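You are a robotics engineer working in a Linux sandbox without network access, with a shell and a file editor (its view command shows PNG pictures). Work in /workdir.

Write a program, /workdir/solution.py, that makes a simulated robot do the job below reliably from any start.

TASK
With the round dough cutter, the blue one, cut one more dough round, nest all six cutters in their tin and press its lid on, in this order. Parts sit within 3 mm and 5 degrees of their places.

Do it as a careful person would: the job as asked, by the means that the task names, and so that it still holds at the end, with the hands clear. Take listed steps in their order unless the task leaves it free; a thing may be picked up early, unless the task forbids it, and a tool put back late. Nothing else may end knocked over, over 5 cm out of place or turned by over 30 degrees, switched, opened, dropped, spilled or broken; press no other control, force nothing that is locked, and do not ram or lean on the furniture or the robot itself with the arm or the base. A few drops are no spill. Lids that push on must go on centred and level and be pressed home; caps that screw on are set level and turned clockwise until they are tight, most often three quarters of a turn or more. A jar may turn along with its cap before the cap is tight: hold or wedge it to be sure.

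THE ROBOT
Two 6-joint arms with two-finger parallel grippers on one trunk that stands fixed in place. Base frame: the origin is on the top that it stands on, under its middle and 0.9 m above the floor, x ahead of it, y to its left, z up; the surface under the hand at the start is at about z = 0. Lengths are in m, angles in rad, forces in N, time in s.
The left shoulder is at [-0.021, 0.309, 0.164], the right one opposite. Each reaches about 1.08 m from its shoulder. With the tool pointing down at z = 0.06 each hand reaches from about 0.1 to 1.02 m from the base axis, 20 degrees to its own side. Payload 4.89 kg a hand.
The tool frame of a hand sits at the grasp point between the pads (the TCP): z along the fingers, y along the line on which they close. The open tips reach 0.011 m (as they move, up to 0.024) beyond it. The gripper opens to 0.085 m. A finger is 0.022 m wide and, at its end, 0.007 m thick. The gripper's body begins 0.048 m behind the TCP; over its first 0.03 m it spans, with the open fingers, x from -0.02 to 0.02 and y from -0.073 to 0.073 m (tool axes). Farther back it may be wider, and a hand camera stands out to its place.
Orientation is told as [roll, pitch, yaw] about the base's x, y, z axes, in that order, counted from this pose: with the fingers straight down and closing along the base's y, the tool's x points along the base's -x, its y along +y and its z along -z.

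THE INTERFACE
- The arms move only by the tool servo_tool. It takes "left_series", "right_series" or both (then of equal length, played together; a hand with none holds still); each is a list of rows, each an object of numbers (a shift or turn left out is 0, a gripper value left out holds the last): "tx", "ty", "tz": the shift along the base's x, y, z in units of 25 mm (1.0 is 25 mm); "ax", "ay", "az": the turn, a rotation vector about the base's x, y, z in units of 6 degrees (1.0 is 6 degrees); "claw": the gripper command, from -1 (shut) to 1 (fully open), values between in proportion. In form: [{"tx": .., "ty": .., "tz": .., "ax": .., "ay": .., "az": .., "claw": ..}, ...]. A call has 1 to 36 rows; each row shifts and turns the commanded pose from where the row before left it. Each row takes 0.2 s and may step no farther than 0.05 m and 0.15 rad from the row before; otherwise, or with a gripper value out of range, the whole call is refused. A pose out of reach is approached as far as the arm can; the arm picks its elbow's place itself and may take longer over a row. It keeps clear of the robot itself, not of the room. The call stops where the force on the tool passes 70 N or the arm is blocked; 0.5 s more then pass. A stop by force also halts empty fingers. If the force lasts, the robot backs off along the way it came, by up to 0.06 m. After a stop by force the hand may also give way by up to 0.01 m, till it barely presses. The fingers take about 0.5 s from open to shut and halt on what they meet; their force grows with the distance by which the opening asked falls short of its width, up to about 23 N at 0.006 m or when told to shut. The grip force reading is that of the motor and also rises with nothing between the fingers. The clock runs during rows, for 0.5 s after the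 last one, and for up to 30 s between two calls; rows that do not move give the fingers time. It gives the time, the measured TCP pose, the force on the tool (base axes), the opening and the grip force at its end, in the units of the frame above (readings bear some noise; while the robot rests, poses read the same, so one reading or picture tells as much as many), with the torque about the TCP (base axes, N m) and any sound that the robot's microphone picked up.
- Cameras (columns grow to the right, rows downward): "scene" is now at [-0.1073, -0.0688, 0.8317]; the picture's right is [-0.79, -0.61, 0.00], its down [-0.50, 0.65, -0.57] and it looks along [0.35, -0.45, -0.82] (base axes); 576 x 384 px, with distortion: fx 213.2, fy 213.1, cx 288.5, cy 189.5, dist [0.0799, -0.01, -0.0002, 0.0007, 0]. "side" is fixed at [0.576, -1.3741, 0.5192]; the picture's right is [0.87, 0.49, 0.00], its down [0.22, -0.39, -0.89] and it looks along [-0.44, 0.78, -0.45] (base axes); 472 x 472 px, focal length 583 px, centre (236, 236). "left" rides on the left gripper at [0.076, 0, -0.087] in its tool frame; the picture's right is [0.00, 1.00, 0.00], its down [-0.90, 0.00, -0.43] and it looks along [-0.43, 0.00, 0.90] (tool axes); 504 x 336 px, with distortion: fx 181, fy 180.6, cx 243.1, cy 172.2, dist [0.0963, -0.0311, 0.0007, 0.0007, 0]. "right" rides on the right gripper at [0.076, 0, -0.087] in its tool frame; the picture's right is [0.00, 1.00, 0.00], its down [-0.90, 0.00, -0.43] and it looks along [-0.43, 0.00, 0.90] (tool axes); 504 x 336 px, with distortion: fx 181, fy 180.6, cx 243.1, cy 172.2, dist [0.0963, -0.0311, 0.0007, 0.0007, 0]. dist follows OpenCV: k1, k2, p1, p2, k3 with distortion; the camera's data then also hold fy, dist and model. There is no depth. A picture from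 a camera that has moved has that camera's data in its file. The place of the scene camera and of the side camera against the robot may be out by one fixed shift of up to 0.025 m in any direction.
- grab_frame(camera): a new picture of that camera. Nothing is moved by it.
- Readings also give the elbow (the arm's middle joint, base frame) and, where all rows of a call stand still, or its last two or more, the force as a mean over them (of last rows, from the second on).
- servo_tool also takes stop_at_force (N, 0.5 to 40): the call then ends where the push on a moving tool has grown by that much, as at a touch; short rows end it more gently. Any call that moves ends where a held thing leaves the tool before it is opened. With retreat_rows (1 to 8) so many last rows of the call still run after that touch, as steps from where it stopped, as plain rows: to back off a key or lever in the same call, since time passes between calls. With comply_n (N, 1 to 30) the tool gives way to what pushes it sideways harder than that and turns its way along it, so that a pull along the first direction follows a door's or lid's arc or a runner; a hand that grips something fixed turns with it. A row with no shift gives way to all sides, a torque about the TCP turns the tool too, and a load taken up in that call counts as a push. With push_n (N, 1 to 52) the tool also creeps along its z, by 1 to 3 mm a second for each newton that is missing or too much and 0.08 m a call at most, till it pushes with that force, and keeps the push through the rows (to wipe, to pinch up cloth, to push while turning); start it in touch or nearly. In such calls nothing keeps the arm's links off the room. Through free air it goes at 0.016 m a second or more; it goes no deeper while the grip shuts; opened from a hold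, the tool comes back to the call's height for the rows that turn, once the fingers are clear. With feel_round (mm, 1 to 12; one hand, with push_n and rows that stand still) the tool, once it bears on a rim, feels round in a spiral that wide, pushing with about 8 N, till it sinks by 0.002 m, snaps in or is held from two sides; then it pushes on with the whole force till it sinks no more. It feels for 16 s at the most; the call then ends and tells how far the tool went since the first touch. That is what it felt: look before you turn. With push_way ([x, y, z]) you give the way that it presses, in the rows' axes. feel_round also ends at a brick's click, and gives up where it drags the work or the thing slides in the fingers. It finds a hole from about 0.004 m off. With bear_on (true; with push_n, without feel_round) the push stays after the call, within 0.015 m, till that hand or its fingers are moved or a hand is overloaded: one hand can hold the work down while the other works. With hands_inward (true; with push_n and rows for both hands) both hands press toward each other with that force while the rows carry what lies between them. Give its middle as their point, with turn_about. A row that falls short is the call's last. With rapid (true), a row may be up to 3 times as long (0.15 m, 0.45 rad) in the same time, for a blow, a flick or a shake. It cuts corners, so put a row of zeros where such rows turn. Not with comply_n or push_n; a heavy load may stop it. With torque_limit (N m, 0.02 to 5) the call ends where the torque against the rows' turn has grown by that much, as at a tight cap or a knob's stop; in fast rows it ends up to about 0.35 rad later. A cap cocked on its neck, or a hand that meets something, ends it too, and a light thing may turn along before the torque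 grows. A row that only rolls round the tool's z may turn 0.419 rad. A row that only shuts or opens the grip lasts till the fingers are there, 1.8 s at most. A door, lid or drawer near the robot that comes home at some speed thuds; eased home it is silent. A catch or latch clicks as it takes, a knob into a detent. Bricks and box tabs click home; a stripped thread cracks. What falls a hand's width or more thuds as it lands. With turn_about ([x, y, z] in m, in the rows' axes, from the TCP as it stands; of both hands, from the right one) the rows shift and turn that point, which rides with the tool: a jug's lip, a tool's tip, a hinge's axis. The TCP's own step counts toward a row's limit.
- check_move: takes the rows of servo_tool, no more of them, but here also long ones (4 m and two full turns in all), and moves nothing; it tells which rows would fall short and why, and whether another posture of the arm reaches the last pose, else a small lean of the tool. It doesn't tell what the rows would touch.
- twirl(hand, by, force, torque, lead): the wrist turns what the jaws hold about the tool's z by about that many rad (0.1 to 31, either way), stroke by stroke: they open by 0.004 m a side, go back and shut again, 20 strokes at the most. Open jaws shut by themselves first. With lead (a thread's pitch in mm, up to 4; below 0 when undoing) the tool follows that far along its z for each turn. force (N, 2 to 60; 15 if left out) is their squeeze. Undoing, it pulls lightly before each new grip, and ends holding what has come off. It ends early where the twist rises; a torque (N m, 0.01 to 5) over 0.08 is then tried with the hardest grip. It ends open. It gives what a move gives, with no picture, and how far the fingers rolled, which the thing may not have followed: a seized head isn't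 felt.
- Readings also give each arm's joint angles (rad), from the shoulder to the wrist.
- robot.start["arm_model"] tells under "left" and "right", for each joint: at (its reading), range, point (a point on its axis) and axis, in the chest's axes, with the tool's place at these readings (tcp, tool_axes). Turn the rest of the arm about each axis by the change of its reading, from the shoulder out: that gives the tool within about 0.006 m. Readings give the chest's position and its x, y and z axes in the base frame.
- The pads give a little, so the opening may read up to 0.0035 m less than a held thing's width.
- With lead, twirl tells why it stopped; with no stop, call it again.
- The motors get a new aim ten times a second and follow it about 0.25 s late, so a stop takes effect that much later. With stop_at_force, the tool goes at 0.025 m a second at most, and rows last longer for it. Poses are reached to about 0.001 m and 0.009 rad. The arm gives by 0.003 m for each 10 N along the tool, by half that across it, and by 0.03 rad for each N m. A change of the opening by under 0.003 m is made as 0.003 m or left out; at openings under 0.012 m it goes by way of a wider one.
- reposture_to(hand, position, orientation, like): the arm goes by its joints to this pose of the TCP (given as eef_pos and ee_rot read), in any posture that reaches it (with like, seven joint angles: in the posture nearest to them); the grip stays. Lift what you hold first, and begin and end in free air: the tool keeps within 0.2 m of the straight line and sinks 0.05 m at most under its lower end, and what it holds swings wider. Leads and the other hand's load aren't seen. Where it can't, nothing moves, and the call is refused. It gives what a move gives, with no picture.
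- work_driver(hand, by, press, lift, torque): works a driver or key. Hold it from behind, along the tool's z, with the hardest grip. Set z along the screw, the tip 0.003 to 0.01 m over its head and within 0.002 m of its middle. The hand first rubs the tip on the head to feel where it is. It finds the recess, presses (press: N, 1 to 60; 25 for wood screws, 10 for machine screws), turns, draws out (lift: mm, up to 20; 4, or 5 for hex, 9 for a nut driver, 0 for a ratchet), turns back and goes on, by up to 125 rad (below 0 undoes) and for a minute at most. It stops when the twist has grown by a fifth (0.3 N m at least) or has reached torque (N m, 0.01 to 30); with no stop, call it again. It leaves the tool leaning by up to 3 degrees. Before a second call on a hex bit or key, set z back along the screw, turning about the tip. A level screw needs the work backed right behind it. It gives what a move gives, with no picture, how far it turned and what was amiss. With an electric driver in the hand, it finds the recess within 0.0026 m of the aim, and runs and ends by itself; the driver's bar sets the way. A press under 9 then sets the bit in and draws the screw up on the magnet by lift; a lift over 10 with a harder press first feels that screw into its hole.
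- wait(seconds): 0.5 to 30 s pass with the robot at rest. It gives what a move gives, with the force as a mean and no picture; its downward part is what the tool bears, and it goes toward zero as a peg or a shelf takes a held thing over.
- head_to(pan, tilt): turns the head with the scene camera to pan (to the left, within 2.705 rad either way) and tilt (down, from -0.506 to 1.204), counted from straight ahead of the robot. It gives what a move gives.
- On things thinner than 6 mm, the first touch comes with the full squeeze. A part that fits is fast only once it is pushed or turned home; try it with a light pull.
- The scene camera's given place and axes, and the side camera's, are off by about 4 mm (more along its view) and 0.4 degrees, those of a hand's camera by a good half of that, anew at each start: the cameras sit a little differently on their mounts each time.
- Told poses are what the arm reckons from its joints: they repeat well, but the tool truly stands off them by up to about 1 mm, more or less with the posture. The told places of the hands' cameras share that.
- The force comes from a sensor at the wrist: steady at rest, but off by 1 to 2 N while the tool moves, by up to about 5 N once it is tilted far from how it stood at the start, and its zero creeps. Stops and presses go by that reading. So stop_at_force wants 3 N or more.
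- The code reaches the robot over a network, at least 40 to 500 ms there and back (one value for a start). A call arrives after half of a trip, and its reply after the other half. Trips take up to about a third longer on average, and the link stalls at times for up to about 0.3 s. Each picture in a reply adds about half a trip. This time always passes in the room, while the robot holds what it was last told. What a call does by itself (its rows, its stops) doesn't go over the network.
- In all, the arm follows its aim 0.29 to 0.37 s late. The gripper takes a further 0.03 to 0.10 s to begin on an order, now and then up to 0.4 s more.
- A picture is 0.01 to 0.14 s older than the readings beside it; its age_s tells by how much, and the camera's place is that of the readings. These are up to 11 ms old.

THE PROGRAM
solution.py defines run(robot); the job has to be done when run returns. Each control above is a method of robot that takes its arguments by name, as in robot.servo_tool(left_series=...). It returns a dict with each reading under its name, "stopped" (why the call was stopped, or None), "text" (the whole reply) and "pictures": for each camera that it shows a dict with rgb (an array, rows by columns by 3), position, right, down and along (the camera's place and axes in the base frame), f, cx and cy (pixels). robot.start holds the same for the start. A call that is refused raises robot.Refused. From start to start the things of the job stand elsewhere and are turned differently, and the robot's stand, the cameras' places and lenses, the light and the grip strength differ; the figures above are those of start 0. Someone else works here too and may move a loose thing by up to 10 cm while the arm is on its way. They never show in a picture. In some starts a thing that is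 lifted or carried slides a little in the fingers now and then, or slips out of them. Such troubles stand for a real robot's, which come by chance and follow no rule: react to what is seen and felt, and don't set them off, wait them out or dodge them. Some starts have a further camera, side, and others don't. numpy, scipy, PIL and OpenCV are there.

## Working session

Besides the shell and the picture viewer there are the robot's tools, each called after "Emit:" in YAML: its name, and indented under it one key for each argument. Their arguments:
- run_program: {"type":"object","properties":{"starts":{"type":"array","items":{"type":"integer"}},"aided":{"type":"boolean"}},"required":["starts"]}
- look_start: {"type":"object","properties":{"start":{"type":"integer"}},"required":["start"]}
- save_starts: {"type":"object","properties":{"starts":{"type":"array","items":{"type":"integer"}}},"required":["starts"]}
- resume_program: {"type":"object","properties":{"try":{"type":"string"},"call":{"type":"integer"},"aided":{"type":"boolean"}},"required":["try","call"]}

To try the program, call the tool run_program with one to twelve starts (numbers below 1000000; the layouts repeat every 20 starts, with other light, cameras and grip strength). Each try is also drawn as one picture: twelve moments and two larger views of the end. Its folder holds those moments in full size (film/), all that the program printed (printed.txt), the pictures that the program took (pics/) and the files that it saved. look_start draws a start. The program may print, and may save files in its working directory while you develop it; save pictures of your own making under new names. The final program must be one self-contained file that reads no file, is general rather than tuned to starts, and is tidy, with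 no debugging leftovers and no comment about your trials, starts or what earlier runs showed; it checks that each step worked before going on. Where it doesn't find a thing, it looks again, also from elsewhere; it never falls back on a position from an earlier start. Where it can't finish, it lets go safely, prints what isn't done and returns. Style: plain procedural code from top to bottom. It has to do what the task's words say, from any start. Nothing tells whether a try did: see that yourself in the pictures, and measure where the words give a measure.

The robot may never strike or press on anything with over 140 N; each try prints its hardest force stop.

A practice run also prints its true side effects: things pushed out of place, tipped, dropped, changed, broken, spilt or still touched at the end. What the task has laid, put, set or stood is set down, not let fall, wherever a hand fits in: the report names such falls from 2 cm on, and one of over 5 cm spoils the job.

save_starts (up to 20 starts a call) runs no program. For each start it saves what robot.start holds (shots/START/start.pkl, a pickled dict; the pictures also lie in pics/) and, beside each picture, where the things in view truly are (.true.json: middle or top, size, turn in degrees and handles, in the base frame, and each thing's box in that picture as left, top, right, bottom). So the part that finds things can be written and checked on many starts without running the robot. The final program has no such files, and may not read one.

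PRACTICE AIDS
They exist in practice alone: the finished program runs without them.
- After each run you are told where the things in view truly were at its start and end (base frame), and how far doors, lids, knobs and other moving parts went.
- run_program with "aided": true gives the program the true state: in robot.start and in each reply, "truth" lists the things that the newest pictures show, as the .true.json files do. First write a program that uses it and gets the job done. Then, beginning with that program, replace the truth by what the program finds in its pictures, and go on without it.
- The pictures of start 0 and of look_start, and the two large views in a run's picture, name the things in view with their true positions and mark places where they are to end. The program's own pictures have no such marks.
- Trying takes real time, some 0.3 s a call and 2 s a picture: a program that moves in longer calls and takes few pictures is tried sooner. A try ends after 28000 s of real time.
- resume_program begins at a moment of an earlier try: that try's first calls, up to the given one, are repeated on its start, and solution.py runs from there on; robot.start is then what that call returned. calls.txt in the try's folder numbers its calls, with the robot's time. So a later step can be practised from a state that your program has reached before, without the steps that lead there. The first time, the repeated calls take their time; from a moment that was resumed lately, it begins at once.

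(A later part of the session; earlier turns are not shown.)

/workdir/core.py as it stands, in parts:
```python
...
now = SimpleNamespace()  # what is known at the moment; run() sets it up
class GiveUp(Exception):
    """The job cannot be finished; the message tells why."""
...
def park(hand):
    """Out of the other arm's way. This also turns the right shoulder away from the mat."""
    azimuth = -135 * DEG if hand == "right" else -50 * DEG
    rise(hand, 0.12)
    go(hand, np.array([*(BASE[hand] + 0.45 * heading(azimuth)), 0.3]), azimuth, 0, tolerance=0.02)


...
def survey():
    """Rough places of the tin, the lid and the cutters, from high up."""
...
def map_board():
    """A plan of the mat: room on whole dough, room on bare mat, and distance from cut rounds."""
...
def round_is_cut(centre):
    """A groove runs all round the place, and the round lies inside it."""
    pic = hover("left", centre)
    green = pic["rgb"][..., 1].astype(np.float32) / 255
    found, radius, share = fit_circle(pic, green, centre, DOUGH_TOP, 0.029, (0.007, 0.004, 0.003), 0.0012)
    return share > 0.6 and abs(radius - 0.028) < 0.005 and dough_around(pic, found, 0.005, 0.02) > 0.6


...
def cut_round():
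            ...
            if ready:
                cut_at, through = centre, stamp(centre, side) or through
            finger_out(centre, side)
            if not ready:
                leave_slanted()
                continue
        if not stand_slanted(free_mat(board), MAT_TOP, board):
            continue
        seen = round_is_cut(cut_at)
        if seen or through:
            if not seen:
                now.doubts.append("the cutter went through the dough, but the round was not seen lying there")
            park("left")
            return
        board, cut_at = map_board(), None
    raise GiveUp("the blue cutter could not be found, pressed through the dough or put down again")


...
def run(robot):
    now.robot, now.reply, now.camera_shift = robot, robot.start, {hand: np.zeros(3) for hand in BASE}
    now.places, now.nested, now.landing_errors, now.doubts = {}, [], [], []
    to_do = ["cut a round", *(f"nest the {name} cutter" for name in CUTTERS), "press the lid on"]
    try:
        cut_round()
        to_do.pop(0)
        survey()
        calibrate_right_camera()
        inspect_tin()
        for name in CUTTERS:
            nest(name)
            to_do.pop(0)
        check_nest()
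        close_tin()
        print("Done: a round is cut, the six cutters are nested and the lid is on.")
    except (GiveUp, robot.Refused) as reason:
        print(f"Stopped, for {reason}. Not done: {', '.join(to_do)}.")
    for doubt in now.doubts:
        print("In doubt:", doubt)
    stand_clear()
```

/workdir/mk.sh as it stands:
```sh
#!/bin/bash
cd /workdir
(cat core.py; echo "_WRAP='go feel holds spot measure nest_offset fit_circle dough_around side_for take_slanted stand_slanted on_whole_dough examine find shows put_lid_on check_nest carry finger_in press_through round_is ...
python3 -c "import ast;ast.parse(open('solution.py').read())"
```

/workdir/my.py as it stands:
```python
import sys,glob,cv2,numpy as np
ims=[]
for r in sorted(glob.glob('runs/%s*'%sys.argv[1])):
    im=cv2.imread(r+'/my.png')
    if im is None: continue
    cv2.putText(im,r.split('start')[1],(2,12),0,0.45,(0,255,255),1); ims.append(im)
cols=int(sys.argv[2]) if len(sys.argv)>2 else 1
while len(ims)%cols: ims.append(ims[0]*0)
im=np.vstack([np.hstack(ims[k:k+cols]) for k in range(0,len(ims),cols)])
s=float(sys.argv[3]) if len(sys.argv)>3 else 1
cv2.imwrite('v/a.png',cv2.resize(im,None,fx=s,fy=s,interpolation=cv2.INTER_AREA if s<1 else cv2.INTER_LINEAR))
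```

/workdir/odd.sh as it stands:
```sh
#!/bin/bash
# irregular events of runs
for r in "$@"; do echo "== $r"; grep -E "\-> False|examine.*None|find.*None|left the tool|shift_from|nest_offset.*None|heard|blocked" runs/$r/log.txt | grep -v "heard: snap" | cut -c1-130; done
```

Emit:
run_program:
  starts: [460,461,462,463,464,465,466,467,468,469,470,471]
  aided: true

```text
start 460: the program ran to its end; ended at 89 s after 48 calls; force stops 0; side effects: none; picture: runs/068_start460/film.png
truly, at the start (base frame, m): round dough cutter middle [0.302, -0.232, 0.025], turned -83.0 degrees; dough sheet middle [0.389, -0.266, 0.004]; cutter tin middle [0.181, -0.687, 0.022], turned -93.0 degrees; giant dough cutter middle [0.03, -0.761, 0.017], turned 172.0 degrees; wide dough cutter middle [0.162, -0.815, 0.017], turned -90.0 degrees; large dough cutter middle [0.213, -0.921, 0.017], turned 175.0 degrees; small dough cutter middle [0.324, -0.638, 0.017], turned -102.0 degrees; tiny dough cutter middle [0.306, -0.715, 0.017], turned -78.0 degrees; cutter tin lid middle [0.059, -0.973, 0.019], turned 19.0 degrees; serving plate middle [0.45, -0.83, 0.01], turned -90.0 degrees; mug middle [0.51, -0.985, 0.048], turned -150.0 degrees; kitchen scale middle [0.32, -1.07, 0.009], turned -90.0 degrees; rolling pin middle [0.43, 0.19, 0.028], turned 2.0 degrees; kitchen scale tare button middle [0.234, -1.125, 0.019], slid to -0.0 (shut 0.0, open 0.002); silicone baking mat middle [0.45, -0.25, 0.0], its own corners [[0.199, 0.1, 0.0], [0.199, -0.6, 0.0], [0.702, -0.6, 0.0], [0.702, 0.1, 0.0]], 99% lying open; kettle switch middle [0.606, -1.032, 0.038], turned to -0.0 degrees (shut 0.0, open 14.0)
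truly, at the end (base frame, m): round dough cutter middle [0.328, -0.503, 0.018], turned -110.0 degrees; dough sheet middle [0.392, -0.264, 0.005]; cutter tin middle [0.181, -0.687, 0.022], turned -93.0 degrees; giant dough cutter middle [0.03, -0.761, 0.017], turned 172.0 degrees; wide dough cutter middle [0.162, -0.815, 0.017], turned -90.0 degrees; large dough cutter middle [0.213, -0.921, 0.017], turned 175.0 degrees; small dough cutter middle [0.324, -0.638, 0.017], turned -102.0 degrees; tiny dough cutter middle [0.306, -0.715, 0.017], turned -78.0 degrees; cutter tin lid middle [0.059, -0.973, 0.019], turned 19.0 degrees; rolling pin middle [0.43, 0.19, 0.028], turned 2.0 degrees
truly, parts that move: kitchen scale tare button slides from 0 (shut) to 2 (open) mm: -0 at the start, -0 to -0 on the way, -0 at the end; kettle switch turns from 0 (shut) to 14 (open) degrees: -0 at the start, -0 to -0 on the way, -0 at the end
grip 0,0 | press 3,2 | True []

start 461: the program ran to its end; ended at 84 s after 47 calls; force stops 0; side effects: none; picture: runs/068_start461/film.png
truly, at the start (base frame, m): round dough cutter middle [0.301, -0.232, 0.025], turned -94.0 degrees; dough sheet middle [0.389, -0.266, 0.004]; cutter tin middle [0.183, -0.681, 0.022], turned -94.0 degrees; giant dough cutter middle [0.026, -0.779, 0.017], turned 158.0 degrees; wide dough cutter middle [0.162, -0.815, 0.017], turned -90.0 degrees; large dough cutter middle [0.277, -0.885, 0.017], turned -29.0 degrees; small dough cutter middle [0.298, -0.721, 0.017], turned -145.0 degrees; tiny dough cutter middle [0.348, -0.653, 0.017], turned 91.0 degrees; cutter tin lid middle [0.055, -0.974, 0.019], turned 114.0 degrees; silicone baking mat middle [0.45, -0.25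, 0.0], its own corners [[0.199, 0.1, 0.0], [0.199, -0.6, 0.0], [0.702, -0.6, 0.0], [0.702, 0.1, 0.0]], 99% lying open; rolling pin middle [0.43, 0.19, 0.028], turned 2.0 degrees; mug middle [0.51, -0.985, 0.048], turned -150.0 degrees; serving plate middle [0.45, -0.83, 0.01], turned -90.0 degrees; kitchen scale middle [0.32, -1.07, 0.009], turned -90.0 degrees; dough round middle [0.274, -0.304, 0.006]; kettle lid middle [0.715, -1.017, 0.215], turned to -0.0 degrees (shut 0.0, open 82.0)
truly, at the end (base frame, m): round dough cutter middle [0.329, -0.503, 0.018], turned -119.0 degrees; dough sheet middle [0.389, -0.265, 0.005]; cutter tin middle [0.183, -0.681, 0.022], turned -94.0 degrees; giant dough cutter middle [0.026, -0.779, 0.017], turned 158.0 degrees; wide dough cutter middle [0.162, -0.815, 0.017], turned -90.0 degrees; large dough cutter middle [0.277, -0.885, 0.017], turned -29.0 degrees; small dough cutter middle [0.298, -0.721, 0.017], turned -145.0 degrees; tiny dough cutter middle [0.348, -0.653, 0.017], turned 91.0 degrees; cutter tin lid middle [0.055, -0.974, 0.019], turned 114.0 degrees; rolling pin middle [0.43, 0.19, 0.028], turned 2.0 degrees
truly, parts that move: kettle lid turns from 0 (shut) to 82 (open) degrees: -0 at the start, -0 to -0 on the way, -0 at the end
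grip 0,0 | press 0,1 | True []

start 462: the program ran to its end; ended at 177 s after 121 calls; force stops 0; side effects: none; picture: runs/068_start462/film.png
truly, at the start (base frame, m): round dough cutter middle [0.218, -0.413, 0.018], turned -105.0 degrees; dough sheet middle [0.389, -0.166, 0.004]; cutter tin middle [0.183, -0.588, 0.022], turned -92.0 degrees; giant dough cutter middle [0.012, -0.66, 0.017], turned 120.0 degrees; wide dough cutter middle [0.162, -0.715, 0.017], turned -90.0 degrees; large dough cutter middle [0.269, -0.775, 0.017], turned -21.0 degrees; small dough cutter middle [0.307, -0.64, 0.017], turned -106.0 degrees; tiny dough cutter middle [0.352, -0.55, 0.017], turned 74.0 degrees; cutter tin lid middle [0.056, -0.883, 0.019], turned -126.0 degrees; kitchen scale tare button middle [0.234, -1.025, 0.019], slid to -0.0 (shut 0.0, open 0.002); kitchen scale middle [0.32, -0.97, 0.009], turned -90.0 degrees; silicone baking mat middle [0.45, -0.15, 0.0], its own corners [[0.199, 0.2, 0.0], [0.199, -0.5, 0.0], [0.702, -0.5, 0.0], [0.702, 0.2, 0.0]], 99% lying open; dough round middle [0.274, -0.204, 0.006]; dough round middle [0.284, -0.264, 0.005]; mug middle [0.51, -0.885, 0.048], turned -150.0 degrees; dough scrap middle [0.252, -0.245, 0.004]
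truly, at the end (base frame, m): round dough cutter middle [0.335, -0.449, 0.018], turned -67.0 degrees; dough sheet middle [0.389, -0.166, 0.005]; cutter tin middle [0.183, -0.588, 0.022], turned -92.0 degrees; giant dough cutter middle [0.012, -0.66, 0.017], turned 120.0 degrees; wide dough cutter middle [0.162, -0.715, 0.017], turned -90.0 degrees; large dough cutter middle [0.269, -0.775, 0.017], turned -21.0 degrees; small dough cutter middle [0.307, -0.64, 0.017], turned -106.0 degrees; tiny dough cutter middle [0.352, -0.55, 0.017], turned 74.0 degrees; cutter tin lid middle [0.056, -0.883, 0.019], turned -126.0 degrees; rolling pin middle [0.43, 0.29, 0.028], turned 2.0 degrees; silicone baking mat middle [0.45, -0.15, 0.0], its own corners [[0.198, 0.2, 0.0], [0.199, -0.498, 0.0], [0.701, -0.5, 0.0], [0.701, 0.2, 0.0]], 99% lying open; dough round middle [0.274, -0.204, 0.006]; dough scrap middle [0.253, -0.245, 0.004]
truly, parts that move: kitchen scale tare button slides from 0 (shut) to 2 (open) mm: -0 at the start, -0 to -0 on the way, -0 at the end
A thing slipped out of the left hand.
A thing slipped out of the left hand.
grip 0,0 | press 0,0 | True []

start 463: the program ran to its end; ended at 105 s after 47 calls; force stops 0; side effects: none; picture: runs/068_start463/film.png
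truly, at the start (base frame, m): round dough cutter middle [0.302, -0.232, 0.025], turned -83.0 degrees; dough sheet middle [0.389, -0.266, 0.004]; cutter tin middle [0.191, -0.674, 0.022], turned -88.0 degrees; giant dough cutter middle [0.018, -0.818, 0.017], turned -157.0 degrees; wide dough cutter middle [0.162, -0.815, 0.017], turned -90.0 degrees; large dough cutter middle [0.272, -0.88, 0.017], turned -21.0 degrees; small dough cutter middle [0.306, -0.767, 0.017], turned -170.0 degrees; tiny dough cutter middle [0.326, -0.686, 0.017], turned -166.0 degrees; cutter tin lid middle [0.039, -1.018, 0.019], turned 4.0 degrees; serving plate middle [0.45, -0.83, 0.01], turned -90.0 degrees; mug middle [0.51, -0.985, 0.048], turned -150.0 degrees; kitchen scale middle [0.32, -1.07, 0.009], turned -90.0 degrees; kitchen scale tare button middle [0.234, -1.125, 0.019], slid to -0.0 (shut 0.0, open 0.002); measuring jug middle [0.64, -0.815, 0.073], turned -120.0 degrees; kettle switch middle [0.606, -1.032, 0.038], turned to -0.0 degrees (shut 0.0, open 14.0); sponge middle [0.515, -1.12, 0.016]
truly, at the end (base frame, m): round dough cutter middle [0.328, -0.499, 0.018], turned -111.0 degrees; dough sheet middle [0.389, -0.266, 0.005]; cutter tin middle [0.191, -0.674, 0.022], turned -88.0 degrees; giant dough cutter middle [0.018, -0.818, 0.017], turned -157.0 degrees; wide dough cutter middle [0.162, -0.815, 0.017], turned -90.0 degrees; large dough cutter middle [0.272, -0.88, 0.017], turned -21.0 degrees; small dough cutter middle [0.306, -0.767, 0.017], turned -170.0 degrees; tiny dough cutter middle [0.326, -0.686, 0.017], turned -166.0 degrees; cutter tin lid middle [0.039, -1.018, 0.019], turned 4.0 degrees; rolling pin middle [0.43, 0.19, 0.028], turned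 2.0 degrees
truly, parts that move: kitchen scale tare button slides from 0 (shut) to 2 (open) mm: -0 at the start, -0 to -0 on the way, -0 at the end; kettle switch turns from 0 (shut) to 14 (open) degrees: -0 at the start, -0 to -0 on the way, -0 at the end
grip 0,0 | press 0,0 | True []

start 464: the program ran to its end; ended at 121 s after 65 calls; force stops 0; side effects: none; picture: runs/068_start464/film.png
truly, at the start (base frame, m): round dough cutter middle [0.216, -0.194, 0.018], turned 94.0 degrees; dough sheet middle [0.389, -0.266, 0.004]; cutter tin middle [0.185, -0.669, 0.022], turned -91.0 degrees; giant dough cutter middle [-0.028, -0.695, 0.017], turned 175.0 degrees; wide dough cutter middle [0.162, -0.815, 0.017], turned -90.0 degrees; large dough cutter middle [0.275, -0.875, 0.017], turned -33.0 degrees; small dough cutter middle [0.3, -0.771, 0.017], turned -51.0 degrees; tiny dough cutter middle [0.335, -0.691, 0.017], turned 141.0 degrees; cutter tin lid middle [0.012, -0.942, 0.019], turned 80.0 degrees; serving plate middle [0.45, -0.83, 0.01], turned -90.0 degrees; mug middle [0.51, -0.985, 0.048], turned -150.0 degrees; kitchen scale middle [0.32, -1.07, 0.009], turned -90.0 degrees; silicone baking mat middle [0.45, -0.25, 0.0], its own corners [[0.199, 0.1, 0.0], [0.199, -0.6, 0.0], [0.702, -0.6, 0.0], [0.702, 0.1, 0.0]], 99% lying open; rolling pin middle [0.43, 0.19, 0.028], turned 2.0 degrees; measuring jug middle [0.64, -0.815, 0.073], turned -120.0 degrees; kitchen scale tare button middle [0.234, -1.125, 0.019], slid to -0.0 (shut 0.0, open 0.002)
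truly, at the end (base frame, m): round dough cutter middle [0.328, -0.502, 0.018], turned 82.0 degrees; dough sheet middle [0.389, -0.265, 0.005]; cutter tin middle [0.185, -0.669, 0.022], turned -91.0 degrees; giant dough cutter middle [-0.028, -0.695, 0.017], turned 175.0 degrees; wide dough cutter middle [0.162, -0.815, 0.017], turned -90.0 degrees; large dough cutter middle [0.275, -0.875, 0.017], turned -33.0 degrees; small dough cutter middle [0.3, -0.771, 0.017], turned -51.0 degrees; tiny dough cutter middle [0.335, -0.691, 0.017], turned 141.0 degrees; cutter tin lid middle [0.012, -0.942, 0.019], turned 80.0 degrees; rolling pin middle [0.43, 0.19, 0.028], turned 2.0 degrees
truly, parts that move: kitchen scale tare button slides from 0 (shut) to 2 (open) mm: -0 at the start, -0 to -0 on the way, -0 at the end
grip 0,1 | press 0,0 | True []

start 465: the program ran to its end; ended at 87 s after 47 calls; force stops 0; side effects: none; picture: runs/068_start465/film.png
truly, at the start (base frame, m): round dough cutter middle [0.309, -0.228, 0.025], turned -88.0 degrees; dough sheet middle [0.389, -0.266, 0.004]; cutter tin middle [0.188, -0.675, 0.022], turned -90.0 degrees; giant dough cutter middle [0.023, -0.631, 0.017], turned 42.0 degrees; wide dough cutter middle [0.162, -0.815, 0.017], turned -90.0 degrees; large dough cutter middle [0.281, -0.879, 0.017], turned -28.0 degrees; small dough cutter middle [0.296, -0.767, 0.017], turned -60.0 degrees; tiny dough cutter middle [0.307, -0.691, 0.017], turned -80.0 degrees; cutter tin lid middle [0.079, -0.982, 0.019], turned 176.0 degrees; serving plate middle [0.45, -0.83, 0.01], turned -90.0 degrees; mug middle [0.51, -0.985, 0.048], turned -150.0 degrees; silicone baking mat middle [0.45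, -0.25, 0.0], its own corners [[0.199, 0.1, 0.0], [0.198, -0.6, 0.0], [0.701, -0.6, 0.0], [0.702, 0.1, 0.0]], 99% lying open; kitchen scale middle [0.32, -1.07, 0.009], turned -90.0 degrees; rolling pin middle [0.43, 0.19, 0.028], turned 2.0 degrees; kitchen scale tare button middle [0.234, -1.125, 0.019], slid to -0.0 (shut 0.0, open 0.002); measuring jug middle [0.64, -0.815, 0.073], turned -120.0 degrees
truly, at the end (base frame, m): round dough cutter middle [0.328, -0.502, 0.018], turned -107.0 degrees; dough sheet middle [0.389, -0.266, 0.005]; cutter tin middle [0.188, -0.675, 0.022], turned -90.0 degrees; giant dough cutter middle [0.023, -0.631, 0.017], turned 42.0 degrees; wide dough cutter middle [0.162, -0.815, 0.017], turned -90.0 degrees; large dough cutter middle [0.281, -0.879, 0.017], turned -28.0 degrees; small dough cutter middle [0.296, -0.767, 0.017], turned -60.0 degrees; tiny dough cutter middle [0.307, -0.691, 0.017], turned -80.0 degrees; cutter tin lid middle [0.079, -0.982, 0.019], turned 176.0 degrees; rolling pin middle [0.43, 0.19, 0.028], turned 2.0 degrees
truly, parts that move: kitchen scale tare button slides from 0 (shut) to 2 (open) mm: -0 at the start, -0 to -0 on the way, -0 at the end
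grip 0,0 | press 0,0 | True []

start 466: the program ran to its end; ended at 86 s after 47 calls; force stops 0; side effects: none; picture: runs/068_start466/film.png
truly, at the start (base frame, m): round dough cutter middle [0.305, -0.232, 0.025], turned -86.0 degrees; dough sheet middle [0.389, -0.266, 0.004]; cutter tin middle [0.182, -0.681, 0.022], turned -85.0 degrees; giant dough cutter middle [0.0, -0.649, 0.017], turned 166.0 degrees; wide dough cutter middle [0.162, -0.815, 0.017], turned -90.0 degrees; large dough cutter middle [0.27, -0.883, 0.017], turned -53.0 degrees; small dough cutter middle [0.289, -0.752, 0.017], turned -69.0 degrees; tiny dough cutter middle [0.346, -0.671, 0.017], turned -31.0 degrees; cutter tin lid middle [0.076, -0.951, 0.019], turned 98.0 degrees; mug middle [0.51, -0.985, 0.048], turned -150.0 degrees; serving plate middle [0.45, -0.83, 0.01], turned -90.0 degrees; kitchen scale middle [0.32, -1.07, 0.009], turned -90.0 degrees; silicone baking mat middle [0.45, -0.25, 0.0], its own corners [[0.199, 0.1, 0.0], [0.198, -0.6, 0.0], [0.701, -0.6, 0.0], [0.702, 0.1, 0.0]], 99% lying open; rolling pin middle [0.43, 0.19, 0.028], turned 2.0 degrees; kettle lid middle [0.715, -1.017, 0.215], turned to -0.0 degrees (shut 0.0, open 82.0); kitchen scale tare button middle [0.234, -1.125, 0.019], slid to -0.0 (shut 0.0, open 0.002)
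truly, at the end (base frame, m): round dough cutter middle [0.328, -0.502, 0.018], turned -116.0 degrees; dough sheet middle [0.389, -0.266, 0.005]; cutter tin middle [0.182, -0.681, 0.022], turned -85.0 degrees; giant dough cutter middle [0.0, -0.649, 0.017], turned 166.0 degrees; wide dough cutter middle [0.162, -0.815, 0.017], turned -90.0 degrees; large dough cutter middle [0.27, -0.883, 0.017], turned -53.0 degrees; small dough cutter middle [0.289, -0.752, 0.017], turned -69.0 degrees; tiny dough cutter middle [0.346, -0.671, 0.017], turned -31.0 degrees; cutter tin lid middle [0.076, -0.951, 0.019], turned 98.0 degrees; rolling pin middle [0.43, 0.19, 0.028], turned 2.0 degrees
truly, parts that move: kettle lid turns from 0 (shut) to 82 (open) degrees: -0 at the start, -0 to -0 on the way, -0 at the end; kitchen scale tare button slides from 0 (shut) to 2 (open) mm: -0 at the start, -0 to -0 on the way, -0 at the end
grip 0,0 | press 0,0 | True []

start 467: the program ran to its end; ended at 91 s after 49 calls; force stops 0; side effects: none; picture: runs/068_start467/film.png
truly, at the start (base frame, m): round dough cutter middle [0.302, -0.232, 0.025], turned -83.0 degrees; dough sheet middle [0.389, -0.266, 0.004]; cutter tin middle [0.188, -0.675, 0.022], turned -90.0 degrees; giant dough cutter middle [0.005, -0.733, 0.017], turned 117.0 degrees; wide dough cutter middle [0.162, -0.815, 0.017], turned -90.0 degrees; large dough cutter middle [0.284, -0.851, 0.017], turned 1.0 degrees; small dough cutter middle [0.29, -0.757, 0.017], turned -69.0 degrees; tiny dough cutter middle [0.369, -0.684, 0.017], turned 156.0 degrees; cutter tin lid middle [0.055, -1.062, 0.019], turned -73.0 degrees; serving plate middle [0.45, -0.83, 0.01], turned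 -90.0 degrees; mug middle [0.51, -0.985, 0.048], turned -150.0 degrees; kitchen scale middle [0.32, -1.07, 0.009], turned -90.0 degrees; silicone baking mat middle [0.45, -0.25, 0.0], its own corners [[0.199, 0.1, 0.0], [0.199, -0.6, 0.0], [0.702, -0.6, 0.0], [0.702, 0.1, 0.0]], 99% lying open; rolling pin middle [0.43, 0.19, 0.028], turned 2.0 degrees; kitchen scale tare button middle [0.234, -1.125, 0.019], slid to -0.0 (shut 0.0, open 0.002); measuring jug middle [0.64, -0.815, 0.073], turned -120.0 degrees
truly, at the end (base frame, m): round dough cutter middle [0.329, -0.502, 0.018], turned -118.0 degrees; dough sheet middle [0.389, -0.265, 0.005]; cutter tin middle [0.188, -0.675, 0.022], turned -90.0 degrees; giant dough cutter middle [0.005, -0.733, 0.017], turned 117.0 degrees; wide dough cutter middle [0.162, -0.815, 0.017], turned -90.0 degrees; large dough cutter middle [0.284, -0.851, 0.017], turned 1.0 degrees; small dough cutter middle [0.29, -0.757, 0.017], turned -69.0 degrees; tiny dough cutter middle [0.369, -0.684, 0.017], turned 156.0 degrees; cutter tin lid middle [0.055, -1.062, 0.019], turned -73.0 degrees; rolling pin middle [0.43, 0.19, 0.028], turned 2.0 degrees
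truly, parts that move: kitchen scale tare button slides from 0 (shut) to 2 (open) mm: -0 at the start, -0 to -0 on the way, -0 at the end
grip 0,0 | press 0,1 | True []

start 468: the program ran to its end; ended at 84 s after 46 calls; force stops 0; side effects: none; picture: runs/068_start468/film.png
truly, at the start (base frame, m): round dough cutter middle [0.302, -0.232, 0.025], turned -83.0 degrees; dough sheet middle [0.389, -0.266, 0.004]; cutter tin middle [0.188, -0.675, 0.022], turned -90.0 degrees; giant dough cutter middle [-0.005, -0.731, 0.017], turned -75.0 degrees; wide dough cutter middle [0.16, -0.811, 0.017], turned -83.0 degrees; large dough cutter middle [0.222, -0.923, 0.017], turned -174.0 degrees; small dough cutter middle [0.291, -0.709, 0.017], turned -91.0 degrees; tiny dough cutter middle [0.355, -0.643, 0.017], turned 70.0 degrees; cutter tin lid middle [0.093, -1.065, 0.019], turned -14.0 degrees; serving plate middle [0.45, -0.83, 0.01], turned -90.0 degrees; mug middle [0.51, -0.985, 0.048], turned -150.0 degrees; kitchen scale middle [0.32, -1.07, 0.009], turned -90.0 degrees; rolling pin middle [0.43, 0.19, 0.028], turned 2.0 degrees; kitchen scale tare button middle [0.234, -1.125, 0.019], slid to -0.0 (shut 0.0, open 0.002); measuring jug middle [0.64, -0.815, 0.073], turned -120.0 degrees; kettle switch middle [0.606, -1.032, 0.038], turned to -0.0 degrees (shut 0.0, open 14.0)
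truly, at the end (base frame, m): round dough cutter middle [0.329, -0.503, 0.018], turned -112.0 degrees; dough sheet middle [0.389, -0.266, 0.005]; cutter tin middle [0.188, -0.675, 0.022], turned -90.0 degrees; giant dough cutter middle [-0.005, -0.731, 0.017], turned -75.0 degrees; wide dough cutter middle [0.16, -0.811, 0.017], turned -83.0 degrees; large dough cutter middle [0.222, -0.923, 0.017], turned -174.0 degrees; small dough cutter middle [0.291, -0.709, 0.017], turned -91.0 degrees; tiny dough cutter middle [0.355, -0.643, 0.017], turned 70.0 degrees; cutter tin lid middle [0.093, -1.065, 0.019], turned -14.0 degrees; rolling pin middle [0.43, 0.19, 0.028], turned 2.0 degrees
truly, parts that move: kitchen scale tare button slides from 0 (shut) to 2 (open) mm: -0 at the start, -0 to -0 on the way, -0 at the end; kettle switch turns from 0 (shut) to 14 (open) degrees: -0 at the start, -0 to -0 on the way, -0 at the end
grip 0,0 | press 0,0 | True []

start 469: the program ran to its end; ended at 81 s after 46 calls; force stops 0; side effects: none; picture: runs/068_start469/film.png
truly, at the start (base frame, m): round dough cutter middle [0.302, -0.282, 0.025], turned -83.0 degrees; dough sheet middle [0.389, -0.316, 0.004]; cutter tin middle [0.195, -0.728, 0.022], turned -86.0 degrees; giant dough cutter middle [0.019, -0.676, 0.017], turned -68.0 degrees; wide dough cutter middle [0.166, -0.878, 0.017], turned -89.0 degrees; large dough cutter middle [0.285, -0.962, 0.017], turned -12.0 degrees; small dough cutter middle [0.282, -0.842, 0.017], turned 6.0 degrees; tiny dough cutter middle [0.298, -0.68, 0.017], turned -103.0 degrees; cutter tin lid middle [0.08, -1.066, 0.019], turned 95.0 degrees; serving plate middle [0.45, -0.88, 0.01], turned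 -90.0 degrees; mug middle [0.51, -1.035, 0.048], turned -150.0 degrees; kitchen scale middle [0.32, -1.12, 0.009], turned -90.0 degrees; rolling pin middle [0.43, 0.14, 0.028], turned 2.0 degrees; measuring jug middle [0.64, -0.865, 0.073], turned -120.0 degrees; silicone baking mat middle [0.45, -0.3, 0.0], its own corners [[0.199, 0.05, 0.0], [0.198, -0.65, 0.0], [0.701, -0.65, 0.0], [0.702, 0.05, 0.0]], 99% lying open; kitchen scale tare button middle [0.234, -1.175, 0.019], slid to -0.0 (shut 0.0, open 0.002)
truly, at the end (base frame, m): round dough cutter middle [0.328, -0.521, 0.018], turned -114.0 degrees; dough sheet middle [0.389, -0.316, 0.005]; cutter tin middle [0.195, -0.728, 0.022], turned -86.0 degrees; giant dough cutter middle [0.019, -0.676, 0.017], turned -68.0 degrees; wide dough cutter middle [0.166, -0.878, 0.017], turned -89.0 degrees; large dough cutter middle [0.285, -0.962, 0.017], turned -12.0 degrees; small dough cutter middle [0.282, -0.842, 0.017], turned 6.0 degrees; tiny dough cutter middle [0.298, -0.68, 0.017], turned -103.0 degrees; cutter tin lid middle [0.08, -1.066, 0.019], turned 95.0 degrees; rolling pin middle [0.43, 0.14, 0.028], turned 2.0 degrees
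truly, parts that move: kitchen scale tare button slides from 0 (shut) to 2 (open) mm: -0 at the start, -0 to -0 on the way, -0 at the end
grip 0,0 | press 0,0 | True []

start 470: the program ran to its end; ended at 85 s after 46 calls; force stops 0; side effects: none; picture: runs/068_start470/film.png
truly, at the start (base frame, m): round dough cutter middle [0.302, -0.232, 0.025], turned -83.0 degrees; dough sheet middle [0.389, -0.266, 0.004]; cutter tin middle [0.182, -0.683, 0.022], turned -88.0 degrees; giant dough cutter middle [-0.012, -0.727, 0.017], turned 80.0 degrees; wide dough cutter middle [0.162, -0.815, 0.017], turned -90.0 degrees; large dough cutter middle [0.271, -0.867, 0.017], turned -39.0 degrees; small dough cutter middle [0.286, -0.761, 0.017], turned -62.0 degrees; tiny dough cutter middle [0.35, -0.681, 0.017], turned 23.0 degrees; cutter tin lid middle [0.017, -0.992, 0.019], turned -175.0 degrees; serving plate middle [0.45, -0.83, 0.01], turned -90.0 degrees; mug middle [0.51, -0.985, 0.048], turned -150.0 degrees; kitchen scale middle [0.32, -1.07, 0.009], turned -90.0 degrees; rolling pin middle [0.43, 0.19, 0.028], turned 2.0 degrees; kettle lid middle [0.715, -1.017, 0.215], turned to -0.0 degrees (shut 0.0, open 82.0); measuring jug middle [0.64, -0.815, 0.073], turned -120.0 degrees; silicone baking mat middle [0.45, -0.25, 0.0], its own corners [[0.199, 0.1, 0.0], [0.199, -0.6, 0.0], [0.702, -0.6, 0.0], [0.702, 0.1, 0.0]], 99% lying open
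truly, at the end (base frame, m): round dough cutter middle [0.33, -0.502, 0.018], turned -113.0 degrees; dough sheet middle [0.389, -0.266, 0.005]; cutter tin middle [0.182, -0.683, 0.022], turned -88.0 degrees; giant dough cutter middle [-0.012, -0.727, 0.017], turned 80.0 degrees; wide dough cutter middle [0.162, -0.815, 0.017], turned -90.0 degrees; large dough cutter middle [0.271, -0.867, 0.017], turned -39.0 degrees; small dough cutter middle [0.286, -0.761, 0.017], turned -62.0 degrees; tiny dough cutter middle [0.35, -0.681, 0.017], turned 23.0 degrees; cutter tin lid middle [0.017, -0.992, 0.019], turned -175.0 degrees; rolling pin middle [0.43, 0.19, 0.028], turned 2.0 degrees
truly, parts that move: kettle lid turns from 0 (shut) to 82 (open) degrees: -0 at the start, -0 to -0 on the way, -0 at the end
grip 0,0 | press 0,0 | True []

start 471: the program ran to its end; ended at 109 s after 49 calls; force stops 0; side effects: none; picture: runs/068_start471/film.png
truly, at the start (base frame, m): round dough cutter middle [0.302, -0.232, 0.025], turned -83.0 degrees; dough sheet middle [0.389, -0.266, 0.004]; cutter tin middle [0.188, -0.675, 0.022], turned -90.0 degrees; giant dough cutter middle [0.035, -0.784, 0.017], turned -79.0 degrees; wide dough cutter middle [0.162, -0.815, 0.017], turned -90.0 degrees; large dough cutter middle [0.282, -0.816, 0.017], turned 121.0 degrees; small dough cutter middle [0.309, -0.703, 0.017], turned -179.0 degrees; tiny dough cutter middle [0.345, -0.634, 0.017], turned 3.0 degrees; cutter tin lid middle [0.096, -1.07, 0.019], turned -43.0 degrees; serving plate middle [0.45, -0.83, 0.01], turned -90.0 degrees; mug middle [0.51, -0.985, 0.048], turned -150.0 degrees; kitchen scale middle [0.32, -1.07, 0.009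], turned -90.0 degrees; kitchen scale tare button middle [0.234, -1.125, 0.019], slid to -0.0 (shut 0.0, open 0.002); silicone baking mat middle [0.45, -0.25, 0.0], its own corners [[0.199, 0.1, 0.0], [0.198, -0.6, 0.0], [0.701, -0.6, 0.0], [0.702, 0.1, 0.0]], 99% lying open; rolling pin middle [0.43, 0.19, 0.028], turned 2.0 degrees; kettle switch middle [0.606, -1.032, 0.038], turned to -0.0 degrees (shut 0.0, open 14.0)
truly, at the end (base frame, m): round dough cutter middle [0.328, -0.503, 0.018], turned -113.0 degrees; dough sheet middle [0.389, -0.266, 0.005]; cutter tin middle [0.188, -0.675, 0.022], turned -90.0 degrees; giant dough cutter middle [0.035, -0.784, 0.017], turned -79.0 degrees; wide dough cutter middle [0.162, -0.815, 0.017], turned -90.0 degrees; large dough cutter middle [0.282, -0.816, 0.017], turned 121.0 degrees; small dough cutter middle [0.309, -0.703, 0.017], turned -179.0 degrees; tiny dough cutter middle [0.345, -0.634, 0.017], turned 3.0 degrees; cutter tin lid middle [0.096, -1.07, 0.019], turned -43.0 degrees; rolling pin middle [0.43, 0.19, 0.028], turned 2.0 degrees
truly, parts that move: kitchen scale tare button slides from 0 (shut) to 2 (open) mm: -0 at the start, -0 to -0 on the way, -0 at the end; kettle switch turns from 0 (shut) to 14 (open) degrees: -0 at the start, -0 to -0 on the way, -0 at the end
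grip 0,0 | press 0,0 | True []
```

```bash
cd /workdir; python3 my.py 068 6 1; tail -qn1 runs/068*/printed.txt; ./odd.sh 068_start462
```

```text
grip 0,0 | press 3,2 | True []
grip 0,0 | press 0,1 | True []
grip 0,0 | press 0,0 | True []
grip 0,0 | press 0,0 | True []
grip 0,1 | press 0,0 | True []
grip 0,0 | press 0,0 | True []
grip 0,0 | press 0,0 | True []
grip 0,0 | press 0,1 | True []
grip 0,0 | press 0,0 | True []
grip 0,0 | press 0,0 | True []
grip 0,0 | press 0,0 | True []
grip 0,0 | press 0,0 | True []
== 068_start462
[12 c9 p2] go left [0.2649, -0.414, 0.29] 0.0000 0.2618 0.0850 -> False 
[14 c12 p4] on_whole_dough [0.2123, -0.4148] -> False 
[27 c26 p5] STOP stopped in row 2 (left hand): the held thing left the tool; the commanded pose is now the measured one
[28 c26 p5] holds left 0.0600 -> False w 0.0
[28 c26 p5] holds left 0.0600 -> False w 0.0
[31 c28 p5] stand_slanted [0.324, -0.074] 0.0080 -> False 
[36 c31 p7] on_whole_dough [0.2126, -0.4104] -> False 
[124 c85 p17] STOP stopped in row 7 (left hand): the held thing left the tool; the commanded pose is now the measured one
[129 c86 p17] holds left 0.0600 -> False w 0.0
[131 c88 p17] stand_slanted [0.332, -0.45] 0.0010 -> False 
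[137 c92 p17] go left [0.3827, -0.4494, 0.075] 0.0000 0.2618 0.0850 -> False 
[137 c93 p18] examine left round [0.3318, -0.4494] -> None 
[141 c97 p18] go left [0.3683, -0.4445, 0.29] -0.3920 -0.0330 -> False 
```

View /workdir/v/a.png

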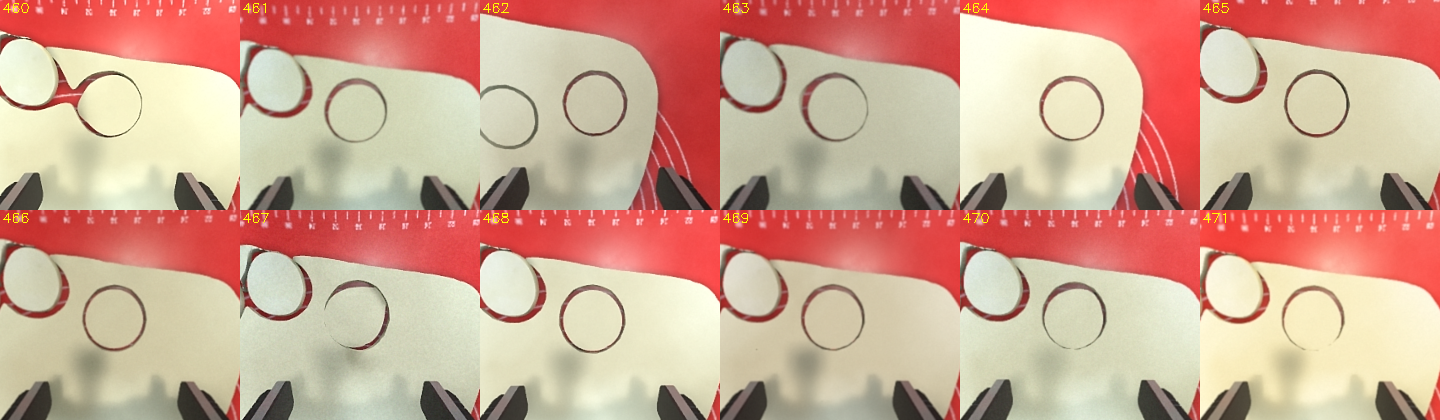

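```bash
cd /workdir; grep -v -E "fit_circle|holds.*True" runs/068_start462/log.txt | cut -c1-140
```

```text
[7 c4 p1] spot round [0.36, -0.27] 0.3000 -> ([0.214, -0.414],0.9501) 
[12 c9 p2] go left [0.2649, -0.414, 0.29] 0.0000 0.2618 0.0850 -> False 
[14 c11 p3] spot round [0.214, -0.414] 0.1300 -> ([0.212, -0.414],0.9329) 
[14 c11 p3] measure round [0.212, -0.414] -> [0.2122, -0.4147] err [-5.8, -1.7]
[14 c12 p4] measure round [0.2122, -0.4147] -> [0.2123, -0.4148] err [-5.7, -1.8]
[14 c12 p4] examine left round [0.214, -0.414] -> [0.2123, -0.4148] 
[14 c12 p4] find left round -> [0.2123, -0.4148] 
[14 c12 p4] dough_around [0.2123, -0.4148] 0.0040 0.0160 -> 0.0000 
[14 c12 p4] dough_around [0.2123, -0.4148] 0.0372 0.0390 -> 0.0417 
[14 c12 p4] on_whole_dough [0.2123, -0.4148] -> False 
[14 c18 p4] side_for [0.2123, -0.4148] -> 0.8727 
[22 c22 p5] shows round [0.2123, -0.4148] 0.0180 -> True 
[25 c23 p5] feel left [0.2123, -0.4148, 0.034] -2.2689 -0.8727 -> 0.0007 F [-0.2, -1.3, 1.8] z 0.0336
[27 c24 p5] take_slanted [0.2123, -0.4148] 0.0010 0.8727 -> True 
[27 c25 p5] side_for [0.324, -0.074] -> 1.5708 
[27 c26 p5] STOP stopped in row 2 (left hand): the held thing left the tool; the commanded pose is now the measured one
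[28 c26 p5] holds left 0.0600 -> False w 0.0
[28 c26 p5] holds left 0.0600 -> False w 0.0
[31 c28 p5] stand_slanted [0.324, -0.074] 0.0080 -> False 
[36 c30 p6] spot round [0.2121, -0.4148] 0.1300 -> ([0.2121, -0.4108],0.9334) 
[36 c30 p6] measure round [0.2121, -0.4108] -> [0.2126, -0.4104] err [-5.4, -1.4]
[36 c31 p7] measure round [0.2126, -0.4104] -> [0.2125, -0.4105] err [-5.5, -1.5]
[36 c31 p7] examine left round [0.2121, -0.4148] -> [0.2126, -0.4104] 
[36 c31 p7] find left round -> [0.2126, -0.4104] 
[36 c31 p7] dough_around [0.2126, -0.4104] 0.0040 0.0160 -> 0.0000 
[36 c31 p7] dough_around [0.2126, -0.4104] 0.0372 0.0390 -> 0.0833 
[36 c31 p7] on_whole_dough [0.2126, -0.4104] -> False 
[36 c37 p7] side_for [0.2126, -0.4104] -> 0.8727 
[44 c41 p8] shows round [0.2126, -0.4104] 0.0180 -> True 
[47 c42 p8] feel left [0.2126, -0.4104, 0.034] -2.2689 -0.8727 -> 0.0006 F [0.0, -1.0, 1.8] z 0.0334
[49 c43 p8] take_slanted [0.2126, -0.4104] 0.0010 0.8727 -> True 
[49 c44 p8] side_for [0.324, -0.074] -> 1.5708 
[54 c47 p8] STOP stopped in row 1 (left hand): the force on the tool changed by as much as was asked; the commanded pose now li
[56 c47 p8] feel left [0.324, -0.074, 0.041] -1.5708 -0.8727 -> 0.0019 F [0.3, -2.3, 1.3] z 0.0429
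[59 c49 p8] stand_slanted [0.324, -0.074] 0.0080 -> True 
[63 c51 p9] spot round [0.3241, -0.0739] 0.1300 -> ([0.3201, -0.0679],0.9613) 
[63 c51 p9] measure round [0.3201, -0.0679] -> [0.3227, -0.0686] err [-4.3, -1.6]
[63 c52 p10] measure round [0.3227, -0.0686] -> [0.3227, -0.0685] err [-4.3, -1.5]
[63 c52 p10] examine left round [0.3241, -0.0739] -> [0.3227, -0.0685] 
[63 c52 p10] find left round -> [0.3227, -0.0685] 
[63 c52 p10] dough_around [0.3227, -0.0685] 0.0040 0.0160 -> 1.0000 
[63 c52 p10] on_whole_dough [0.3227, -0.0685] -> True 
[66 c54 p11] spot round [0.3227, -0.0685] 0.1300 -> ([0.3227, -0.0645],0.9317) 
[66 c54 p11] measure round [0.3227, -0.0645] -> [0.3245, -0.0654] err [-2.5, 1.6]
[66 c55 p12] measure round [0.3245, -0.0654] -> [0.3246, -0.0654] err [-2.4, 1.6]
[66 c55 p12] examine left round [0.3227, -0.0685] -1.5708 -> [0.3246, -0.0654] 
[70 c57 p13] spot round [0.3227, -0.0685] 0.1300 -> ([0.3207, -0.0685],0.9660) 
[70 c57 p13] measure round [0.3207, -0.0685] -> [0.3228, -0.0687] err [-4.2, -1.7]
[70 c58 p14] measure round [0.3228, -0.0687] -> [0.3228, -0.0687] err [-4.2, -1.7]
[70 c58 p14] examine left round [0.3227, -0.0685] -> [0.3228, -0.0687] 
[70 c58 p14] calibrate_camera left round -1.5708 -> True 
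[70 c59 p14] side_for [0.3252, -0.0679] -> 1.5708 
[76 c63 p15] shows round [0.3252, -0.0679] 0.0250 -> True 
[79 c64 p15] feel left [0.3252, -0.0679, 0.041] -1.5708 -0.8727 -> 0.0006 F [0.4, -1.8, 1.8] z 0.0412
[81 c65 p15] take_slanted [0.3252, -0.0679] 0.0080 1.5708 -> True 
[96 c71 p16] feel right [0.3252, -0.1219, 0.066] 0.0000 0 -> 0.0008 F [-1.1, -1.7, -0.6] z 0.0655
[98 c72 p16] feel right [0.3252, -0.1219, 0.0215] 0.0000 0 -> 0.0005 F [-0.3, -0.7, -0.5] z 0.0219
[98 c72 p16] finger_in [0.3252, -0.0679] 1.5708 -> True 
[99 c74 p16] STOP stopped in row 15 (left hand): the force on the tool changed by as much as was asked; the commanded pose now l
[103 c75 p16] STOP stopped in row 15 (left hand): the force on the tool changed by as much as was asked; the commanded pose now l
[107 c75 p16] press_through -> True 
[109 c78 p17] dough_around [0.3252, -0.0579] 0.0020 0.0110 -> 1.0000 
[124 c84 p17] side_for [0.332, -0.45] -> 1.5708 
[124 c85 p17] STOP stopped in row 7 (left hand): the held thing left the tool; the commanded pose is now the measured one
[129 c86 p17] holds left 0.0600 -> False w 0.0
[131 c88 p17] stand_slanted [0.332, -0.45] 0.0010 -> False 
[137 c92 p17] go left [0.3827, -0.4494, 0.075] 0.0000 0.2618 0.0850 -> False 
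[137 c93 p18] spot round [0.3318, -0.4494] 0.1300 -> ([0.2518, -0.5254],0.2302) 
[137 c93 p18] examine left round [0.3318, -0.4494] -> None 
[141 c97 p18] go left [0.3683, -0.4445, 0.29] -0.3920 -0.0330 -> False 
[143 c99 p19] spot round [0.296, -0.3349] 0.3000 -> ([0.338, -0.1469],0.9782) 
[148 c102 p20] spot round [0.338, -0.1469] 0.1300 -> ([0.338, -0.1489],0.9054) 
[148 c102 p20] measure round [0.338, -0.1489] -> [0.3372, -0.1494] err [-1.8, -0.4]
[148 c103 p21] measure round [0.3372, -0.1494] -> [0.3372, -0.1494] err [-1.8, -0.4]
[148 c103 p21] examine left round [0.338, -0.1469] -> [0.3372, -0.1494] 
[148 c103 p21] find left round -> [0.3372, -0.1494] 
[148 c103 p21] dough_around [0.3372, -0.1494] 0.0040 0.0160 -> 1.0000 
[148 c104 p21] side_for [0.3372, -0.1494] -> 1.5708 
[154 c108 p22] shows round [0.3372, -0.1494] 0.0250 -> True 
[157 c109 p22] feel left [0.3372, -0.1494, 0.041] -1.5708 -0.8727 -> 0.0009 F [0.0, -1.1, 1.7] z 0.0401
[159 c110 p22] take_slanted [0.3372, -0.1494] 0.0080 1.5708 -> True 
[159 c111 p22] side_for [0.332, -0.45] -> 1.5708 
[165 c114 p22] feel left [0.332, -0.45, 0.034] -1.5708 -0.8727 -> 0.0018 F [-0.1, -1.4, 1.7] z 0.0336
[168 c116 p22] stand_slanted [0.332, -0.45] 0.0010 -> True 
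[172 c118 p23] dough_around [0.3227, -0.0676] 0.0050 0.0200 -> 1.0000 
[172 c118 p23] round_is_cut [0.3252, -0.0679] -> True 
```

View /workdir/runs/068_start462/film.png

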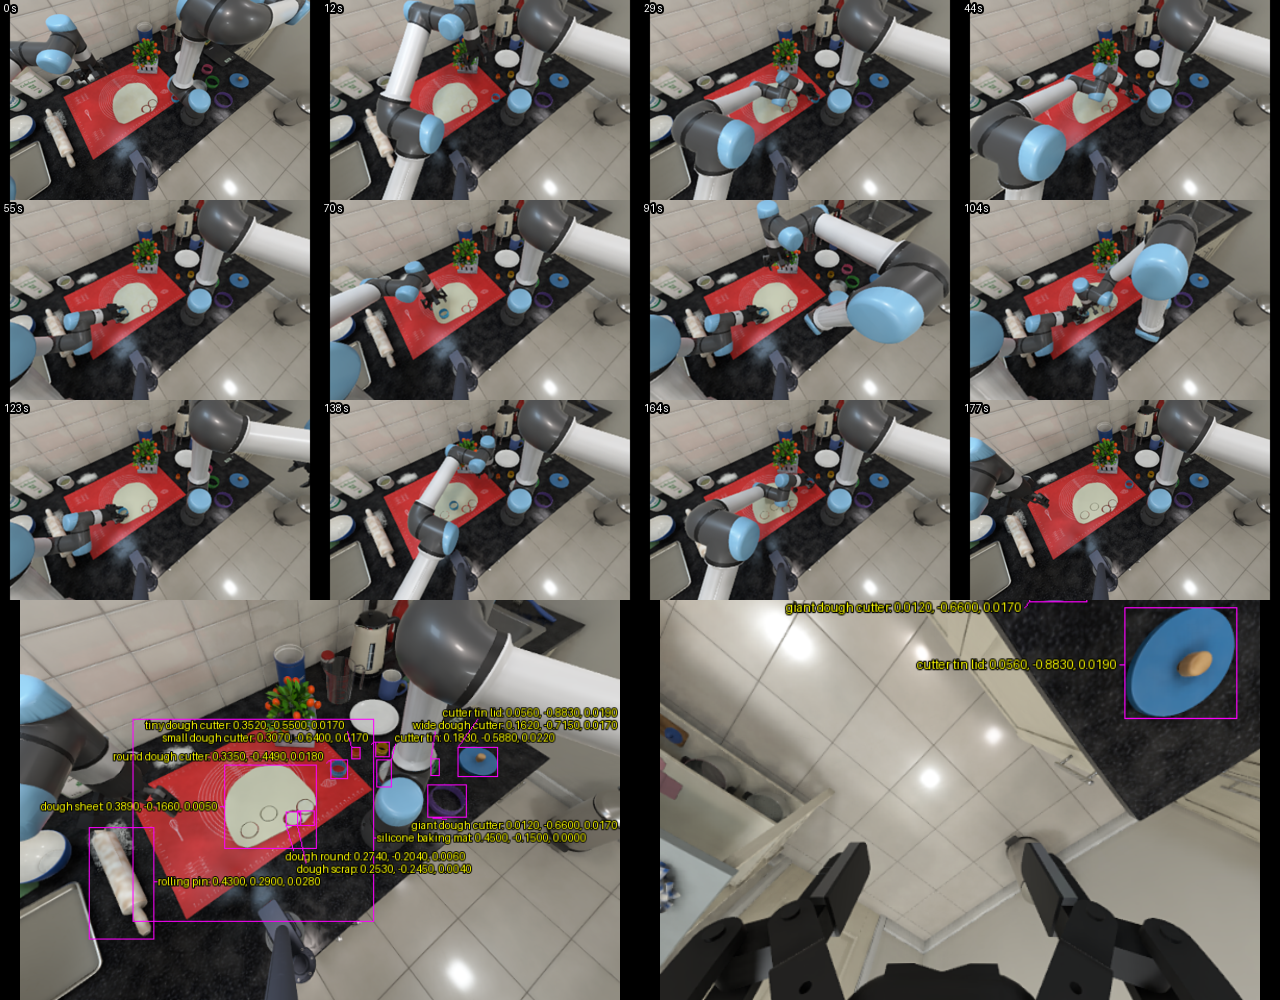

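```bash
cd /workdir; python3 - <<'E'
s=open('core.py').read()
old='''        seen = round_is_cut(cut_at)
        if seen or through:
            if not seen:
                now.doubts.append("the cutter went through the dough, but the round was not seen lying there")
            park("left")
            return
        board, cut_at = map_board(), None
    raise GiveUp("the blue cutter could not be found, pressed through the dough or put down again")
'''
new='''        if round_is_cut(cut_at):
            return
        if through:
            break
        board, cut_at = map_board(), None
    if not through:
        raise GiveUp("the blue cutter could not be found or pressed through the dough")
    now.doubts.append("the cutter went through the dough, but the round was not seen lying there")
'''
assert old in s
s=s.replace(old,new)
old='''        to_do.pop(0)
        survey()
'''
new='''        to_do.pop(0)
        park("left")
        survey()
'''
assert old in s
s=s.replace(old,new)
open('core.py','w').write(s)
E
cp core.py core_v5.py; python3 -m pyflakes core.py 2>&1 | head; python3 - <<'E'
import ast,re
s=open('/workdir/core.py').read(); t=ast.parse(s)
names=[n.name for n in t.body if isinstance(n,(ast.FunctionDef,ast.ClassDef))]
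for n in t.body:
    if isinstance(n,ast.Assign):
        for x in ast.walk(n.targets[0]):
            if isinstance(x,ast.Name): names.append(x.id)
print([n for n in names if len(re.findall(r'\b'+n+r'\b',s))<2]); print(max(map(len,s.split('\n'))), len(s.split('\n')))
E
./mk.sh
```

```text
python3.13: No module named pyflakes
[]
129 960
```

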